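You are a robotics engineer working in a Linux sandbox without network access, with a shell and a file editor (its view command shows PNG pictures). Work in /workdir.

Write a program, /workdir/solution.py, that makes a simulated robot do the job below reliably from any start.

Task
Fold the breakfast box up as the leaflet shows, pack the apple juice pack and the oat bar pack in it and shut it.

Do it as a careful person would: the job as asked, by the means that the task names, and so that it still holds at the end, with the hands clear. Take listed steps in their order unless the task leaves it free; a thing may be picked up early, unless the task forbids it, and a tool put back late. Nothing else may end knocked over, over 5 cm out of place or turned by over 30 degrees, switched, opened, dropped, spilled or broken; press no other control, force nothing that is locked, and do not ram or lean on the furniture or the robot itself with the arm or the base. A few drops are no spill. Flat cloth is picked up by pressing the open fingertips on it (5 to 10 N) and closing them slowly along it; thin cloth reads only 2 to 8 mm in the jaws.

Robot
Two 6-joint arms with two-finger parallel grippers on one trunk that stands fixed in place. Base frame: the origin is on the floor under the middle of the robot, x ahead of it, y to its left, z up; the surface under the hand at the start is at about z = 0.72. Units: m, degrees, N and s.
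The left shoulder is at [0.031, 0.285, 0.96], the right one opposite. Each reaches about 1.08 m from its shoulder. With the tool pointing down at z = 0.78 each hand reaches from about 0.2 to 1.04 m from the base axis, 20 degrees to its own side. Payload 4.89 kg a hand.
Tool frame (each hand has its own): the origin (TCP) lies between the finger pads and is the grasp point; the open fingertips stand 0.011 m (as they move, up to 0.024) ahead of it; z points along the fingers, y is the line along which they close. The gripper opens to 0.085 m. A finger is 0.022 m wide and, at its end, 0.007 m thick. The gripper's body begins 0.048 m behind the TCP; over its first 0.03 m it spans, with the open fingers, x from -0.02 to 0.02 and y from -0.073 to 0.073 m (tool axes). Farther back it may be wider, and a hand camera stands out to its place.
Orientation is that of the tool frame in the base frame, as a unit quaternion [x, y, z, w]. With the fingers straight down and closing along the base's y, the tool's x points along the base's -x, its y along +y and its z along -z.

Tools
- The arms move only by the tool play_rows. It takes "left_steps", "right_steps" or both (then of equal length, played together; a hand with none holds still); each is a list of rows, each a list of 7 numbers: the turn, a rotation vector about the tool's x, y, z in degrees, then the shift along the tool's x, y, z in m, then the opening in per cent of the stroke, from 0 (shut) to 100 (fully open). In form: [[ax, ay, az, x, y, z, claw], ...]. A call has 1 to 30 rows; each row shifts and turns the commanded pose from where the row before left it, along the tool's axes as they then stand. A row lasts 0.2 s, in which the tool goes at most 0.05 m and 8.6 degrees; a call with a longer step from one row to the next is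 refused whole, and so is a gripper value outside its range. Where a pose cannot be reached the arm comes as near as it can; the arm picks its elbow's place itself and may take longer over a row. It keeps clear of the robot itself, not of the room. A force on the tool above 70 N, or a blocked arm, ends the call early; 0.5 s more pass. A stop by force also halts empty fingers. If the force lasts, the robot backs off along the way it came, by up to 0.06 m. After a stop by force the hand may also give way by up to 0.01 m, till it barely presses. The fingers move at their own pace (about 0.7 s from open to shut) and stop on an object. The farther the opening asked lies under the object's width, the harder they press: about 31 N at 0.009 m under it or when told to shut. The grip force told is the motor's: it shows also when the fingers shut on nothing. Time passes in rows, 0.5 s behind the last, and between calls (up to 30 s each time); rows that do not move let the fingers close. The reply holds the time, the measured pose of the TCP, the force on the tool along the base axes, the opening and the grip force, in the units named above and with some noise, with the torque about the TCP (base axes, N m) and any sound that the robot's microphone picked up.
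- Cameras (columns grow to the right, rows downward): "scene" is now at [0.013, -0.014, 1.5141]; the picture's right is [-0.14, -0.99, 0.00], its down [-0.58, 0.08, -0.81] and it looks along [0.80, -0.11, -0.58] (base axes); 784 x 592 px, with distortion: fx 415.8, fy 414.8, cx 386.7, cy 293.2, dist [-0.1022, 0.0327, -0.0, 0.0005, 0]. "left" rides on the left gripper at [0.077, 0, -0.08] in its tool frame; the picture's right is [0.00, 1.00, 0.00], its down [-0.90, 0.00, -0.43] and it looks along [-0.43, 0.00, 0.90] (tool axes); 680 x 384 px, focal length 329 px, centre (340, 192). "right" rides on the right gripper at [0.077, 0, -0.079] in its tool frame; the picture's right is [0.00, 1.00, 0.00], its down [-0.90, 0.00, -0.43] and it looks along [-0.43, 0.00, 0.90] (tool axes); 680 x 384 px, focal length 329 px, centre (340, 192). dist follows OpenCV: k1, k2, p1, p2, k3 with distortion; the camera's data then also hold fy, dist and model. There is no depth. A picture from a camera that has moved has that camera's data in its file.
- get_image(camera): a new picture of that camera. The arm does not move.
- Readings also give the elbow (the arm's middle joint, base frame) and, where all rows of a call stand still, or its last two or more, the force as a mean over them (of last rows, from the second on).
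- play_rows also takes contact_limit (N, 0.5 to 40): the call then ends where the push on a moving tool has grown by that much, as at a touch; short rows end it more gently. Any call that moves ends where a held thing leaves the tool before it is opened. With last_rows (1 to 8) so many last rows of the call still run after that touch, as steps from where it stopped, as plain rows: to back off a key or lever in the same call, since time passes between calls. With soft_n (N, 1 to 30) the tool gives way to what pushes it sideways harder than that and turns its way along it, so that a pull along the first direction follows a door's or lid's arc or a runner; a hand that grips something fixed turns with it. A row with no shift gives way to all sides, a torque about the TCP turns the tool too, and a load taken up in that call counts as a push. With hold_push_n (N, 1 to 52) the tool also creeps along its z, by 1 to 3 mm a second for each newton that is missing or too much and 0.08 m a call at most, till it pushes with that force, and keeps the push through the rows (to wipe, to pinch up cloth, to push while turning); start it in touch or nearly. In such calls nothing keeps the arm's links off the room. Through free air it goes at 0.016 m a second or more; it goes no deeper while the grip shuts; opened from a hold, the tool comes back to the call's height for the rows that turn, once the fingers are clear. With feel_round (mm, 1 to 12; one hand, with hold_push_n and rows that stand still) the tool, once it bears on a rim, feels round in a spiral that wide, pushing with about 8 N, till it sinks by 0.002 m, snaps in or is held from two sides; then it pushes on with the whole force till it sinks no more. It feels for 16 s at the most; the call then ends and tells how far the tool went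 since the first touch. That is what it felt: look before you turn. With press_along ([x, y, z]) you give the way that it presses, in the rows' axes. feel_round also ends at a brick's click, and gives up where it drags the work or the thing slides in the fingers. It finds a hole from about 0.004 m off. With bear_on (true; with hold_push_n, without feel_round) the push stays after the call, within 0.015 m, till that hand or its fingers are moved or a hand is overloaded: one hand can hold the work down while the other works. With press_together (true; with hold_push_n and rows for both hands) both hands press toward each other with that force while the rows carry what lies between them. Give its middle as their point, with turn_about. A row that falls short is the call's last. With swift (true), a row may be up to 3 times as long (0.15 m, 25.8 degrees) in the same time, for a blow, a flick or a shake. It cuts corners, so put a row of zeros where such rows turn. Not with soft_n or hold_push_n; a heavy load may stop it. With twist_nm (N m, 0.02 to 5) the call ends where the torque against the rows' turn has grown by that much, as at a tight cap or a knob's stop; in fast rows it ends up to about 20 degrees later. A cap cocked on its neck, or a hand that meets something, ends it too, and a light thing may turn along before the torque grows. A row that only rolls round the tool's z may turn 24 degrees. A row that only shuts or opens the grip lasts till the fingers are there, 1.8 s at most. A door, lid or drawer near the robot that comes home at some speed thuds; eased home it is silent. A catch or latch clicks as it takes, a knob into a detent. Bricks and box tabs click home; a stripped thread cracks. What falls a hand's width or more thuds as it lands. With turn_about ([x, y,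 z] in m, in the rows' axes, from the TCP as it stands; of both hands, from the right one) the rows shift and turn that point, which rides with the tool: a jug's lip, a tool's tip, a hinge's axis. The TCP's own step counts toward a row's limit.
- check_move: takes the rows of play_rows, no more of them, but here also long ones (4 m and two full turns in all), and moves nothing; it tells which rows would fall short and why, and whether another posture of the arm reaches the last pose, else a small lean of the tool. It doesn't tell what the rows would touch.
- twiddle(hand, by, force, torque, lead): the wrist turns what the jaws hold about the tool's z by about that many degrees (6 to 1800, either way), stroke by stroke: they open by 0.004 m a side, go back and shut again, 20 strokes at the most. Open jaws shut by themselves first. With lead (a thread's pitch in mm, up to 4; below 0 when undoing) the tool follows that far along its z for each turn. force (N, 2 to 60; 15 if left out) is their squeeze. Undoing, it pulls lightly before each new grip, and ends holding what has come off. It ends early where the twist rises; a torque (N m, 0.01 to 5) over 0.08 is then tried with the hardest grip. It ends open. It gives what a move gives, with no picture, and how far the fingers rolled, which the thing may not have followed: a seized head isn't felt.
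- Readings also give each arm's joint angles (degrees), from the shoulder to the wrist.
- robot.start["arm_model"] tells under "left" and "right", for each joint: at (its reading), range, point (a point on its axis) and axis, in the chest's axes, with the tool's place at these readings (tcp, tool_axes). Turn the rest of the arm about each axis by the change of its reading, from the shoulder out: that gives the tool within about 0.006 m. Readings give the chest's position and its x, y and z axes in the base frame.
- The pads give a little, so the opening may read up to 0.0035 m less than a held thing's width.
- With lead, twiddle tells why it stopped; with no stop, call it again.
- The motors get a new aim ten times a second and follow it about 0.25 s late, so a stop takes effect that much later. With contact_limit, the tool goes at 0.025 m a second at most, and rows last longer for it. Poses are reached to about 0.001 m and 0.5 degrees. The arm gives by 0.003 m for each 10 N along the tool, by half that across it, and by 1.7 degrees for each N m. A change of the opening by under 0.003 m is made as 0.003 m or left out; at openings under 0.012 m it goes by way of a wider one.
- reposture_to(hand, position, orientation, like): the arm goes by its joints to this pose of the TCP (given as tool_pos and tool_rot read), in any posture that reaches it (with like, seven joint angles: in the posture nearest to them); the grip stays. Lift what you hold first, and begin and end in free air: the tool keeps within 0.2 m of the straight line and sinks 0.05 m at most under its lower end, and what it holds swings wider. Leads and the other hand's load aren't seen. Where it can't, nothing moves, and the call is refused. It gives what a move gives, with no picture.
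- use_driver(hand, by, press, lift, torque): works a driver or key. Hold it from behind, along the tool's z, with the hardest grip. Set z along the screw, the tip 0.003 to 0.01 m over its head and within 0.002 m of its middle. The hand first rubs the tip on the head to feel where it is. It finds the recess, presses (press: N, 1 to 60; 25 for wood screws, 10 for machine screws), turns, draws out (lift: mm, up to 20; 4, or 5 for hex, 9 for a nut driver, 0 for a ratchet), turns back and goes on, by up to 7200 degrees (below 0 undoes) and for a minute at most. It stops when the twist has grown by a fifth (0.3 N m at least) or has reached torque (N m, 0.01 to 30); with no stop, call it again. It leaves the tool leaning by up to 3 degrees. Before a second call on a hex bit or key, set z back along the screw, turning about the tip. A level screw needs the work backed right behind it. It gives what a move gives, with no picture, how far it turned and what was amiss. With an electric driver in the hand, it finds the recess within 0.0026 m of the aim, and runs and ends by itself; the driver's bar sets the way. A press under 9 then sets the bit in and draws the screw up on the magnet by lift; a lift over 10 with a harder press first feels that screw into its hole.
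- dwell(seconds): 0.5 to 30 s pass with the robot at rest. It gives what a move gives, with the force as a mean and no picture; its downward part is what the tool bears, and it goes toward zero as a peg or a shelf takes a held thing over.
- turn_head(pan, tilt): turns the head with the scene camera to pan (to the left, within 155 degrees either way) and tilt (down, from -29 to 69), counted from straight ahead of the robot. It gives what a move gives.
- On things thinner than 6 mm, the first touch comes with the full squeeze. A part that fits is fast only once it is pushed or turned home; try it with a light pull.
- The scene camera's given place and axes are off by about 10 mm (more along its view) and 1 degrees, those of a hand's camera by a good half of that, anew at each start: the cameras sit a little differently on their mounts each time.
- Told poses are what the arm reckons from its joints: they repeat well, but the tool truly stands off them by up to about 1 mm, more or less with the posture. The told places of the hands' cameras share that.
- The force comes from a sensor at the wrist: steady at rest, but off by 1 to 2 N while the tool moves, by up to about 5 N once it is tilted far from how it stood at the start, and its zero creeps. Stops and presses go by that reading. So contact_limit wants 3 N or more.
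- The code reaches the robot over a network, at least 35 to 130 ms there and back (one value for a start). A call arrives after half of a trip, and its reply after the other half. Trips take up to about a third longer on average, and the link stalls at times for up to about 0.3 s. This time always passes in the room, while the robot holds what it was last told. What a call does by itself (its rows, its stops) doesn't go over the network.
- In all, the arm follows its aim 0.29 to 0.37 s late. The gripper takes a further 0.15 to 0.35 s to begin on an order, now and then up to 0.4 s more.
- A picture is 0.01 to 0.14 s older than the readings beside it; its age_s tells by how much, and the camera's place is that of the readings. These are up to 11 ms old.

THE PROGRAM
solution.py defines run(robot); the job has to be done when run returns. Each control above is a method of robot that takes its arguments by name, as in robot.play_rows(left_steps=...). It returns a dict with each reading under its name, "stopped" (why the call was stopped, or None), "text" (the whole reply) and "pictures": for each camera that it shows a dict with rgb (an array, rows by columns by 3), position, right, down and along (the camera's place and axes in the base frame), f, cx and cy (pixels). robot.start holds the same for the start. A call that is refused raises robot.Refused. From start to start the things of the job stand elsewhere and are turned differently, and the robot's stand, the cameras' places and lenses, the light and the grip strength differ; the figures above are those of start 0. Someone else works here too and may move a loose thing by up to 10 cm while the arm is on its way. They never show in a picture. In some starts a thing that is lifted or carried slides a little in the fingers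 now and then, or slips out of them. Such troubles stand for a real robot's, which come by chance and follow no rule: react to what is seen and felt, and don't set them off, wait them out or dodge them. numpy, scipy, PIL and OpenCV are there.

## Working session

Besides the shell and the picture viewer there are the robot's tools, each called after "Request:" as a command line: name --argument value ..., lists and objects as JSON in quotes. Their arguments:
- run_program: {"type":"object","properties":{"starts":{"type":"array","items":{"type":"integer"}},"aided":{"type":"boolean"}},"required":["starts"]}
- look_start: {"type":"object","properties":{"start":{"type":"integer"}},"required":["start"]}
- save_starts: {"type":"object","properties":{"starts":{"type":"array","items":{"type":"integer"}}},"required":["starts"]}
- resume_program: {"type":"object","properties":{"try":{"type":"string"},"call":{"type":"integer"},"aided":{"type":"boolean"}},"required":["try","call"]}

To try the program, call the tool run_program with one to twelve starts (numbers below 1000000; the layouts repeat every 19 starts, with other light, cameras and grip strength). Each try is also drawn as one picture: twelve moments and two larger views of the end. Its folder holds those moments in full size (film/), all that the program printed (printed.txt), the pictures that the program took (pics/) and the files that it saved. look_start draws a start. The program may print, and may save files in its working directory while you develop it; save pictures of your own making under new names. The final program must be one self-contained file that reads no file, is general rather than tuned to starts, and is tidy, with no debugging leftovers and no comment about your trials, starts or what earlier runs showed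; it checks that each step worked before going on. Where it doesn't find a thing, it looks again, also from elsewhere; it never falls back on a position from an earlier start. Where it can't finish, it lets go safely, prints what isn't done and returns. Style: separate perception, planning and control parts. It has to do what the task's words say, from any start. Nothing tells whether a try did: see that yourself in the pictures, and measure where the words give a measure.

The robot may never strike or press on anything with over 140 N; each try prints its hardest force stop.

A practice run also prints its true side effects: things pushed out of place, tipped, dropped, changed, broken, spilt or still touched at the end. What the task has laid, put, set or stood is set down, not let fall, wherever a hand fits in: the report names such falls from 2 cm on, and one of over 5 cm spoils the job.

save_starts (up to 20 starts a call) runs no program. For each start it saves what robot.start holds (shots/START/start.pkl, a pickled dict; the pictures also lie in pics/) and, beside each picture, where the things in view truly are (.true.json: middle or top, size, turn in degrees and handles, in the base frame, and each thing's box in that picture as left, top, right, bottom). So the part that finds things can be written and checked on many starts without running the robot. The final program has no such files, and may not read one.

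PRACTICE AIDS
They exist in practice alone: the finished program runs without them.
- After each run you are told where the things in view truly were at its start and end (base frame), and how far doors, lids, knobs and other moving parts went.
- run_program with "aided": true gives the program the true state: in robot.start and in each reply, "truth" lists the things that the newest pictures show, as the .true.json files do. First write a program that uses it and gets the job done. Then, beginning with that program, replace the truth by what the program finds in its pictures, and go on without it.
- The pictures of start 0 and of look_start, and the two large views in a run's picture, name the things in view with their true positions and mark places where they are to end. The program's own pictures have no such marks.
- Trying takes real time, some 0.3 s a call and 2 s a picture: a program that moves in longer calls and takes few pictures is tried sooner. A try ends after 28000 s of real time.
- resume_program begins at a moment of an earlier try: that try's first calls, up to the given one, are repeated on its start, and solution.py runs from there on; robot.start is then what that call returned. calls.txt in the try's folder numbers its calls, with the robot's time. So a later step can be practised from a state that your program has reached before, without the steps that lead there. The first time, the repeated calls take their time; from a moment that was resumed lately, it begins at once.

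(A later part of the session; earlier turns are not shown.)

```bash
cd /workdir; cat src/3_planning.py
```

```text
# ======================================================================================
# Planning: poses and paths of the hands, in the box's frame unless said otherwise
# ======================================================================================

ACROSS = np.array([[0., -1, 0], [-1, 0, 0], [0, 0, -1]])    # fingers down, closing along X
WALL_Y = 0.059                                               # creases of the front and back wall
SIDE_CREASE = vec(0.0932, CARD / 2)                          # (X, z) of a side wall's crease
SIDE_FACE = 0.0945                                           # X of a standing side wall's outside
LID_HINGE = vec(0, WALL_Y, 0.0705)
LID_LENGTH = 0.1145
SHOULDER_AXIS = {'left': vec(0.06, 0.42), 'right': vec(0.06, -0.42)}
EASY_REACH = 0.885                                           # from that axis, with upright fingers
WRIST_LENGTH = 0.3


def lengthwise(camera_side):
    """Fingers down and closing along Y, with the hand's camera on the given side."""
    return rz(90 * camera_side) @ ACROSS


def from_side(side, tilt):
    """Fingers down and closing along X, with the hand leaning out to the given side."""
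    return ry(side * tilt) @ ACROSS


def tip_ahead(opening):
    return 0.0237 - 0.013 * (opening / STROKE) ** 2.5


def at_tip(point, rotation, opening=0.0, tool_point=None):
    """The pose that puts the middle between the fingertips, or a given tool point, at a point."""
    if tool_point is None:
        tool_point = (0, 0, tip_ahead(opening))
    return Pose(vec(*point) - rotation @ vec(*tool_point), rotation, opening)


def touching(point, push, rotation, opening=0.0, gap=0.0):
    """The pose whose foremost fingertip corner lies in the plane that is pushed at a point."""
    lead = (abs(push @ rotation[:, 0]) * PAD_HALF_WIDTH
            + abs(push @ rotation[:, 1]) * (opening / 2 + PAD_THICKNESS))
    return at_tip(vec(*point) - push * (lead + gap), rotation, opening)


def shifted(pose, shift, opening=None):
    return Pose(pose.position + shift, pose.rotation, pose.opening if opening is None else opening)


def swung(pose, pivot, rotation):
    return Pose(pivot + rotation @ (pose.position - pivot), rotation @ pose.rotation, pose.opening)


def standby(side):
    """Beside the box and above it, with the camera on it."""
    return at_tip((side * 0.22, -0.01, 0.15), from_side(side, 30))


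def parked(hand):
    """Clear of the table and of the scene camera's view of it (base frame)."""
    return Pose(vec(0.47, -SIDE[hand] * 0.38, 0.99), rz(-90) @ ACROSS, STROKE)


def survey_poses(hand, middle):
    """Views of the flat blank from which a hand's camera can be calibrated (base frame)."""
    side = SIDE[hand]
    here = Frame(min(middle[0], 0.78), np.clip(middle[1], -0.1, 0.1), -90)
    return [here.place(at_tip((side * 0.17, -0.12, 0.25), ACROSS, STROKE)),
            here.place(at_tip((side * 0.16, -0.06, 0.21), rz(side * 85) @ ACROSS, STROKE)),
            here.place(at_tip((side * 0.19, -0.09, 0.17), from_side(side, 25), STROKE))]


# ---- Holding the box down

def on_floor(spot, rotation, opening=0.0, height=0.0):
    """The lowest fingertip corner at a height over the table."""
    return touching((*spot, height), vec(0, 0, -1), rotation, opening)


Hold = namedtuple('Hold', 'spot rotation opening')

ROCKING_HOLD = Hold((-0.03, -0.029), lengthwise(-1), 0.0425)
BACK_WALL_HOLD = Hold((0.01, -0.019), rx(24) @ ACROSS, 0.051)
FRONT_WALL_HOLD = Hold((-0.025, 0.03), rx(3) @ from_side(-1, 22), 0.0)


def middle_hold(side):
    return Hold((side * 0.02, 0), ACROSS, 0.051)


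def side_wall_hold(side):
    """Holds the floor on one side while the side wall opposite is folded."""
    return Hold((side * 0.04, 0.003), ry(side * 10) @ lengthwise(side), 0.0213)


def on_rim(side, height):
    """Both fingertips on a side wall's outer top edge, clear of the lid's wing."""
    return at_tip((side * 0.099, -0.003, 0.0695 + height), ry(side * 28) @ lengthwise(side), 0.047)


# ---- Moving the flat blank

DRAG_SPOTS = [(-0.13, 0.02), (0.13, 0.02), (-0.11, 0.19), (0.11, 0.19), (0, 0.2), (0, -0.09),
              (-0.11, -0.09), (0.11, -0.09)]


def drag_stage(start, goal):
    """As much of the way as the two hands can take in one go."""
    swing = abs(start.offset_to(goal)[1])
    return start.towards(goal, min(1, 40 / max(swing, 1)))


def drag_spots(start, goal, edge):
    """A spot of the blank for each hand: far apart, and over the table all the way."""
    ends = np.array([[frame.to_base((*spot, 0)) for spot in DRAG_SPOTS] for frame in (start, goal)])
    usable = [i for i in range(len(DRAG_SPOTS)) if min(edge.depth(end) for end in ends[:, i]) > 0.02]
    pairs = [(min(ends[:, i, 1] - ends[:, j, 1]), i, j) for i in usable for j in usable]
    apart, left, right = max(pairs, default=(0, 0, 0))
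    if apart < 0.19:
        raise Trouble('the blank offers no place for both hands')
    return {'left': DRAG_SPOTS[left], 'right': DRAG_SPOTS[right]}


def slide_frames(start, goal):
    """Frames that lead the fingers; they go a little far, since the card lags behind them."""
    distance, swing = start.offset_to(goal)
    count = int(max(distance / 0.01, abs(swing) / 3)) + 2
    return [start.towards(goal, 1.13 * share) for share in np.arange(1, count + 1) / count]


# ---- Front and back wall

def wall_point(end, angle, radius, off=CARD / 2):
    """(Y, z) of a point off the outside of the front (-1) or back (1) wall."""
    y, z = vec(WALL_Y, CARD / 2) + radius * unit(angle) - off * unit(angle + 90)
    return end * y, z


def wall_push(end, angle, radius, x, rotation):
    across, up = unit(angle + 90)
    return touching((x, *wall_point(end, angle, radius)), vec(0, end * across, up), rotation)


def wall_angle_at(end, pose):
    """How far the shut fingers of a pose hold the front or back wall folded."""
    corners = np.array([(x, y, tip_ahead(0)) for x in (-PAD_HALF_WIDTH, PAD_HALF_WIDTH)
                        for y in (-PAD_THICKNESS, PAD_THICKNESS)]) @ pose.rotation.T + pose.position
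    out, up = end * corners[:, 1] - WALL_Y, corners[:, 2] - CARD / 2
    return np.degrees(np.arctan2(up, out) + np.arcsin(CARD / 2 / np.hypot(out, up))).max()


UNDER_LID = rz(8) @ from_side(1, 55)
BESIDE_FLAP = at_tip((0.12, 0.262, 0.055), from_side(1, 55))
UNDER_FLAP = at_tip((0.06, 0.246, 0.05), from_side(1, 55))
BEFORE_WALL = ry(10) @ rx(35) @ ACROSS


def behind_wall(side):
    return rx(-38) @ from_side(side, 25)


def under_lid(angle):
    """Carries the lid, and with it the back wall, at an angle."""
    cos, sin = unit(angle)
    return at_tip((0.063, *wall_point(1, angle, 0.19, CARD / 2 + 0.011 * sin + 0.026 * cos)), UNDER_LID)


def back_wall_pose(angle):
    return wall_push(1, angle, 0.052, 0.02, behind_wall(1))


def back_wall_raising():
    """Lifts the lid upright, slides down behind it and pushes the back wall over."""
    return ([under_lid(angle) for angle in (50, 60, 70, 80)]
            + [wall_push(1, 88, 0.15, 0.07, UNDER_LID),
               wall_push(1, 90, 0.11, 0.07, rx(-22) @ UNDER_LID),
               wall_push(1, 92, 0.06, 0.07, rx(-40) @ from_side(1, 55)),
               wall_push(1, 100, 0.052, 0.05, behind_wall(1))]
            + [back_wall_pose(angle) for angle in (110, 120, 130, 138, 145, 150, 155)])


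def back_wall_leaving():
    return ([back_wall_pose(angle) for angle in (160, 145, 130, 115, 100, 85, 75)]
            + [at_tip((0.06, 0.14, 0.06), behind_wall(1)), at_tip((0.17, 0.16, 0.08), behind_wall(1)),
               at_tip((0.22, 0.06, 0.15), from_side(1, 30)), standby(1)])


def front_wall_pose(angle):
    """Below 55 degrees the finger's side carries the wall's edge; above, its tip pushes."""
    if angle < 55:
        edge = vec(0.03, *wall_point(-1, angle, 0.0683))
        return at_tip(edge + BEFORE_WALL @ vec(0.012, 0, 0.017), BEFORE_WALL)
    return wall_push(-1, angle, 0.051, 0.03, BEFORE_WALL)


def front_wall_raising():
    first = front_wall_pose(0)
    return ([at_tip((0.06, -0.15, 0.06), BEFORE_WALL),
             shifted(first, BEFORE_WALL @ vec(0.006, 0, -0.04)), shifted(first, BEFORE_WALL @ vec(0.006, 0, 0))]
            + [front_wall_pose(angle) for angle in range(0, 151, 10)])


def front_wall_leaving():
    return ([front_wall_pose(angle) for angle in (160, 145, 130, 115, 100, 85)]
            + [at_tip((0.04, -0.09, 0.1), BEFORE_WALL), at_tip((0.18, -0.05, 0.11), from_side(1, 30)),
               standby(1)])


def wall_righting(side, end, angle=91):
    """The way to the outside of the front or back wall, and the pose that holds it upright."""
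    if end > 0:
        rotation = behind_wall(side)
        way = [at_tip((side * 0.2, 0.06, 0.06), from_side(side, 50)),
               at_tip((side * 0.19, 0.14, 0.05), rx(-19) @ from_side(side, 45)),
               at_tip((side * 0.12, 0.13, 0.05), rotation), at_tip((side * 0.06, 0.1, 0.052), rotation),
               wall_push(1, 78, 0.052, side * 0.06, rotation)]
        return way, wall_push(1, angle, 0.052, side * 0.06, rotation)
    rotation = from_side(side, 42)
    way = [at_tip((side * x, y, z), rotation) for x, y, z in
           ((0.135, -0.06, 0.055), (0.125, -0.09, 0.055), (0.075, -0.09, 0.052), (0.075, -0.08, 0.052))]
    return way, wall_push(-1, angle, 0.051, side * 0.075, rotation)


# ---- Ears

def ear_pose(side, end, angle):
    rotation = from_side(side, np.interp(angle, [10, 60], [58, 50]) if end > 0 else 42)
    cos, sin = unit(angle)
    if angle < 0:
        return at_tip((side * 0.128, end * (0.0735 - 0.054 * sin), 0.026), rotation)
    hinge = vec(side * 0.0899, end * (WALL_Y + 0.001), np.interp(angle, [10, 60], [0.026, 0.022]))
    return touching(hinge + 0.04 * vec(side * cos, -end * sin, 0), vec(-side * sin, -end * cos, 0),
                    rotation, gap=CARD / 2)


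def ear_folding(side, end):
    rotation = ear_pose(side, end, -55).rotation
    angles = (-55, -30, -15, 0, 10, 20, 35, 50, 65, 80, 95, 110, 122, 134, 153)
    return ([at_tip((side * 0.19, end * 0.04, 0.06), rotation),
             at_tip((side * 0.175, end * 0.118, 0.055), rotation)]
            + [ear_pose(side, end, angle) for angle in angles])


def ear_leaving(side, end):
    return ([ear_pose(side, end, angle) for angle in (130, 110, 90, 70)]
            + [at_tip((side * 0.17, end * 0.03, 0.05), from_side(side, 50))])


# ---- Side walls

def under_side(side):
    return rz(-side * 12) @ from_side(side, 55)


def side_wall_dive(side):
    """Round the table's edge to below the overhanging corner of the side panel."""
    return [at_tip((side * x, -0.056, z), under_side(side))
            for x, z in ((0.27, 0.04), (0.262, 0.02), (0.256, -0.012), (0.222, -0.029))]


def two_tips(side, inner, outer, y=-0.005, lean=0):
    """One fingertip at each of two (X, z) points."""
    span = inner - outer
    x, z = (inner + outer) / 2
    rotation = ry(side * heading((-span[0], span[1]))) @ rx(lean) @ ACROSS
    return at_tip((side * x, y, z + PAD_HALF_WIDTH * unit(lean)[1]), rotation,
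                  min(np.linalg.norm(span), STROKE))


def side_wall_lifting(side):
    """Lifts the side panel by its corner, then spreads the fingers along it."""
    def carrying(angle, radius, y):
        x, z = SIDE_CREASE + radius * unit(angle) - 0.007 * unit(angle + 90)
        return at_tip((side * x, y, z), under_side(side))

    return ([carrying(angle, 0.128, -0.054) for angle in (-5, 5, 15, 25, 35, 45)]
            + [carrying(55, 0.124, -0.005)]
            + [side_wall_raised(side, 55 + k, 0.012 * k) for k in range(1, 7)])


def side_wall_raised(side, angle, spread=0.072):
    inner = SIDE_CREASE + 0.124 * unit(angle) - 0.004 * unit(angle + 90)
    return two_tips(side, inner, inner - spread * unit(122))


def side_wall_rolled(side, angle):
    """One finger backs the outer wall while the other rolls the inner wall over the ears."""
    crease = vec(SIDE_CREASE[0], 0.0706) + 0.0068 * unit(90 + min(0.8 * angle, 95))
    radius = np.interp(angle, [100, 150], [0.048, 0.056])
    inner = crease + radius * unit(90 + angle) - CARD / 2 * unit(180 + angle)
    y = np.interp(angle, [115, 150], [-0.003, 0.015])
    if angle < 45:
        return two_tips(side, inner, inner - 0.072 * unit(122), y)
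    height = np.interp(angle, [45, 70, 90, 120, 145], [0.05, 0.045, 0.042, 0.034, 0.023])
    return two_tips(side, inner, vec(SIDE_FACE, inner[1] if angle > 145 else height), y,
                    np.interp(angle, [115, 150], [0, 24]))


def side_wall_rolling(side):
    return [side_wall_rolled(side, angle) for angle in
            (10, 20, 30, 45, 52, 60, 68, 76, 84, 92, 100, 108, 114, 120, 126, 132, 138, 144, 150, 155)]


def astride_side_wall(side, width, height):
    return at_tip((side * (SIDE_FACE - width / 2), 0.015, height), rx(24) @ ACROSS, width)


def side_wall_closing(side):
    return [astride_side_wall(side, width, height) for width, height in
            ((0.029, 0.0225), (0.025, 0.023), (0.021, 0.0235), (0.017, 0.0245), (0.0135, 0.0255))]


def side_wall_pinch(side, height):
    return astride_side_wall(side, 0.0098, height)._replace(opening=0.008)


# ---- Packs

GRIP_DEPTH = {BAR: 0.012, JUICE: 0.013}
SQUEEZE = 0.003
PLACE_IN_BOX = {BAR: (0.002, 0), JUICE: (-0.015, -6)}       # Y of the pack and lean of the hand
BAR_HOME_Y = 0.032


class Grip:
    """How a hand takes a pack by its long sides."""

    def __init__(self, hand, pack, frame):
        side = SIDE[hand]
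        self.hand, self.pack = hand, pack
        easiest = 180 + side * 45
        self.frame = Frame(frame.x, frame.y, easiest + wrap(frame.yaw - easiest, 180))
        outward = self.frame.origin[:2] - SHOULDER_AXIS[hand]
        distance = np.linalg.norm(outward)
        lean = turn((outward[1] / distance, -outward[0] / distance, 0),
                    np.degrees(max(0, distance - EASY_REACH) / WRIST_LENGTH))
        self.rotation = self.frame.rotation.T @ lean @ self.frame.rotation @ lengthwise(1)
        self.shut = pack.width - SQUEEZE
        self.middle = vec(0, 0, tip_ahead(self.shut) + pack.height / 2 - GRIP_DEPTH[pack])

    def pose(self, height, opening):
        """At a height over the place where the pack lies (base frame)."""
        return self.frame.place(at_tip((0, 0, self.pack.height / 2 + height), self.rotation, opening,
                                       self.middle))

    def carrying(self, point, yaw=0.0, lean=0.0):
        """The pose that holds the pack level, with the middle of its underside at a point."""
        pitch = heading((self.rotation[0, 0], -self.rotation[2, 0]))
        rotation = rz(yaw) @ rx(lean) @ ry(pitch) @ lengthwise(1)
        lift = self.pack.height / 2 + self.pack.width / 2 * abs(unit(lean)[1])
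        return at_tip(vec(*point) + (0, 0, lift), rotation, self.shut, self.middle)


def way_into_box(grip, box):
    """From where the pack lay, round the raised lid, to over its place in the box."""
    side = SIDE[grip.hand]
    start = box.frame.to_local(grip.frame.origin)
    yaw = 90 - side * 90
    y, lean = PLACE_IN_BOX[grip.pack]
    way = []
    if start[1] > -0.01:
        wide = side * max(0.26, side * start[0])
        way += [grip.carrying((wide, start[1], 0.05), grip.frame.yaw - box.frame.yaw),
                grip.carrying((side * 0.25, -0.02, 0.09), yaw)]
    return way + [grip.carrying((side * 0.15, -0.02, 0.095), yaw), grip.carrying((0, -0.015, 0.095), yaw, lean)]


def bar_pusher(y, height):
    return at_tip((0, y, height), rx(8) @ ACROSS)


# ---- Lid

def on_lid(lid, pose):
    """Takes a pose from the frame of the upright lid, with its origin in the hinge, to the box's."""
    return Pose(LID_HINGE + rx(lid) @ pose.position, rx(lid) @ pose.rotation, pose.opening)


def lid_pinch(side, lid, opening, back=0.0):
    """On the lid's top corner, across the flap's crease."""
    rotation = ry(side * 42) @ lengthwise(side)
    return on_lid(lid, at_tip((side * 0.054, 0, 0.103), rotation, opening, (0, 0, tip_ahead(0) + back)))


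def wing_pose(side, lid, angle):
    cos, sin = unit(angle)
    point = vec(side * 0.082, 0, 0.068) + 0.043 * vec(side * cos, -sin, 0)
    return on_lid(lid, touching(point, vec(-side * sin, -cos, 0), from_side(side, 62), gap=CARD / 2))


def beside_wing(side, lid, x, y, z):
    return on_lid(lid, at_tip((side * x, y, z), from_side(side, 62)))


def wing_approach(side, lid):
    return [beside_wing(side, lid, 0.2, 0, 0.1), beside_wing(side, lid, 0.19, 0.035, 0.085)]


def wing_folding(side, lid):
    return ([beside_wing(side, lid, 0.125, 0.03, 0.068)]
            + [wing_pose(side, lid, angle) for angle in (*range(0, 136, 15), 146, 156)])


def wing_leaving(side, lid):
    return ([wing_pose(side, lid, angle) for angle in (140, 120, 100, 80, 60)]
            + [beside_wing(side, lid, 0.2, -0.04, 0.1)])


FLAP_FOLD = 92      # the flap stays short of a right angle, so that its spring keeps the lid shut


def flap_pinch(lid, flap, opening, back=0.0):
    flat = at_tip((0.03, 0, 0.025), ry(30) @ lengthwise(1), opening, (0, 0, tip_ahead(0) + back))
    return on_lid(lid, shifted(swung(flat, np.zeros(3), rx(flap)), vec(0, 0, LID_LENGTH)))


def lid_point(lid, from_ridge):
    """(Y, z) on the lid's outside, at a distance from the flap's crease."""
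    return LID_HINGE[1:] + (LID_LENGTH - from_ridge) * unit(90 + lid) + CARD / 2 * unit(lid)


def flap_point(lid, flap, from_ridge):
    ridge = LID_HINGE[1:] + LID_LENGTH * unit(90 + lid)
    return ridge + from_ridge * unit(90 + lid + flap) + CARD / 2 * unit(lid + flap)


def over_ridge(back_tip, tilt, opening):
    """The right hand astride the flap's crease, placed by the corner of its back fingertip."""
    return at_tip((0, *(back_tip - opening / 2 * unit(tilt))), rx(tilt) @ ry(40) @ lengthwise(1), opening,
                  (PAD_HALF_WIDTH, 0, tip_ahead(opening)))


def lid_approach(lid):
    ridge = lid_point(lid, 0.01)
    return [over_ridge(vec(0.1, 0.26), -10, STROKE), over_ridge(ridge + (0.015, 0.03), -46, STROKE),
            over_ridge(ridge + (0.012, -0.002), -46, STROKE)]


def lid_lowering(lid):
    """The back finger stays near the ridge until the flap has swung under the front finger."""
    angles = (*np.linspace(lid, 14, 5), 22, 30, 36)
    return ([over_ridge(lid_point(angle, np.interp(angle, [14, 36], [0.009, 0.036])), -46, STROKE)
             for angle in angles] + [over_ridge(lid_point(38, 0.036), -42, 0.078)])


def flap_tucking():
    """The fingers bend the flap past a right angle and lead its edge in behind the front wall."""
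    def astride(lid, flap):
        back_tip = lid_point(lid, 0.036)
        span = back_tip - flap_point(lid, flap, 0.034)
        return over_ridge(back_tip, heading(span), round(np.linalg.norm(span), 4))

    return [astride(lid, flap) for lid, flap in
            ((40, 60), (41, 75), (42, 90), (44, 103), (46, 115), (51, 115), (56, 115), (61, 115), (65, 115))]


def lid_pressing():
    return [over_ridge(lid_point(angle, 0.036), tilt, 0.066)
            for angle, tilt in ((67, 6), (72, -4), (78, -12), (85, -12), (91.5, -10))]
```

```bash
cd /workdir; cat src/4_control.py
```

```text
# ======================================================================================
# Control
# ======================================================================================

class Arms:
    """Turns paths of poses in the base frame into the robot's rows."""

    LOADED = 9          # N; a hand that bears more stands off its aim

    def __init__(self, robot):
        self.robot = robot
        self.reading = robot.start
        self.aim = {hand: self.measured(hand)._replace(opening=STROKE) for hand in HANDS}
        self.sounds = []

    def measured(self, hand):
        return Pose(vec(*self.reading[f'{hand}_tool_pos']),
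                    Rotation.from_quat(self.reading[f'{hand}_tool_rot']).as_matrix(),
                    self.reading[f'{hand}_width'])

    def force(self, hand):
        return np.linalg.norm(self.reading[f'{hand}_wrist_force'])

    def grip_force(self, hand):
        return self.reading[f'{hand}_gripper_force']

    def move(self, hand, *poses, **options):
        return self.move_both({hand: poses}, **options)

    def move_both(self, paths, step=0.04, swing=8, settle=0, **options):
        """Follows straight lines through the poses; tells whether it got there without a touch."""
        queue = {hand: self._divide(self.aim[hand], poses, step, swing) for hand, poses in paths.items()}
        while any(queue.values()):
            count = max(map(len, queue.values())) + settle
            settle = 0
            queue = {hand: poses + poses[-1:] * (count - len(poses)) for hand, poses in queue.items()}
            done = self._play({hand: poses[:30] for hand, poses in queue.items()}, options)
            if done is None:
                return False
            queue = {hand: self._divide(self.aim[hand], poses[done:done + 1], 0.045, 8.4) + poses[done + 1:]
                     for hand, poses in queue.items()}
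        return True

    def press(self, hand, force, rows=4):
        """Presses down with a force, which stays until that hand moves again."""
        aim = self.aim[hand]
        self._play({hand: [aim] * rows}, dict(hold_push_n=force, bear_on=True,
                                              press_along=(-aim.rotation[2]).tolist()))

    def rise(self, hand, height, opening=None, **options):
        self.move(hand, shifted(self.aim[hand], vec(0, 0, height), opening), **options)

    def set_opening(self, hand, opening):
        self.move(hand, self.aim[hand]._replace(opening=opening), settle=3)

    def wait(self, seconds):
        self.reading = self.robot.dwell(seconds=seconds)

    @staticmethod
    def _divide(start, poses, step, swing):
        rows = []
        for pose in poses:
            shift = pose.position - start.position
            spin = Rotation.from_matrix(start.rotation.T @ pose.rotation).as_rotvec()
            count = max(1, int(np.ceil(max(np.linalg.norm(shift) / step,
                                           np.degrees(np.linalg.norm(spin)) / swing))))
            rows += [Pose(start.position + shift * share,
                          start.rotation @ Rotation.from_rotvec(spin * share).as_matrix(), pose.opening)
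                     for share in np.arange(1, count + 1) / count]
            start = pose
        return rows

    def _rows(self, hand, poses):
        rows, last = [], self.aim[hand]
        for pose in poses:
            spin = Rotation.from_matrix(last.rotation.T @ pose.rotation).as_rotvec(degrees=True)
            shift = last.rotation.T @ (pose.position - last.position)
            rows.append([*spin.tolist(), *shift.tolist(), float(np.clip(pose.opening / STROKE * 100, 0, 100))])
            last = pose
        return rows

    def _play(self, paths, options):
        """Plays one call; gives the number of rows that were done, or None after a touch."""
        steps = {f'{hand}_steps': self._rows(hand, poses) for hand, poses in paths.items()}
        self.reading = self.robot.play_rows(**steps, **options)
        self.sounds.append(str(self.reading.get('heard') or ''))
        stopped = self.reading['stopped'] or ''
        short = 'short' in self.reading['text']
        row = re.search(r'row (\d+)', stopped)
        done = int(row.group(1)) if row else len(next(iter(paths.values())))
        for hand, poses in paths.items():
            self.aim[hand] = poses[min(done, len(poses)) - 1]
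            if stopped or short or 'hold_push_n' in options or self.force(hand) < self.LOADED:
                self.aim[hand] = self.measured(hand)._replace(opening=self.aim[hand].opening)
        if 'held thing left' in stopped:
            return done - 1
        if 'contact_limit' in options and 'as was asked' in stopped:
            return None
        if stopped or short:
            raise Trouble(stopped or 'an arm could not reach its pose')
        return done
```

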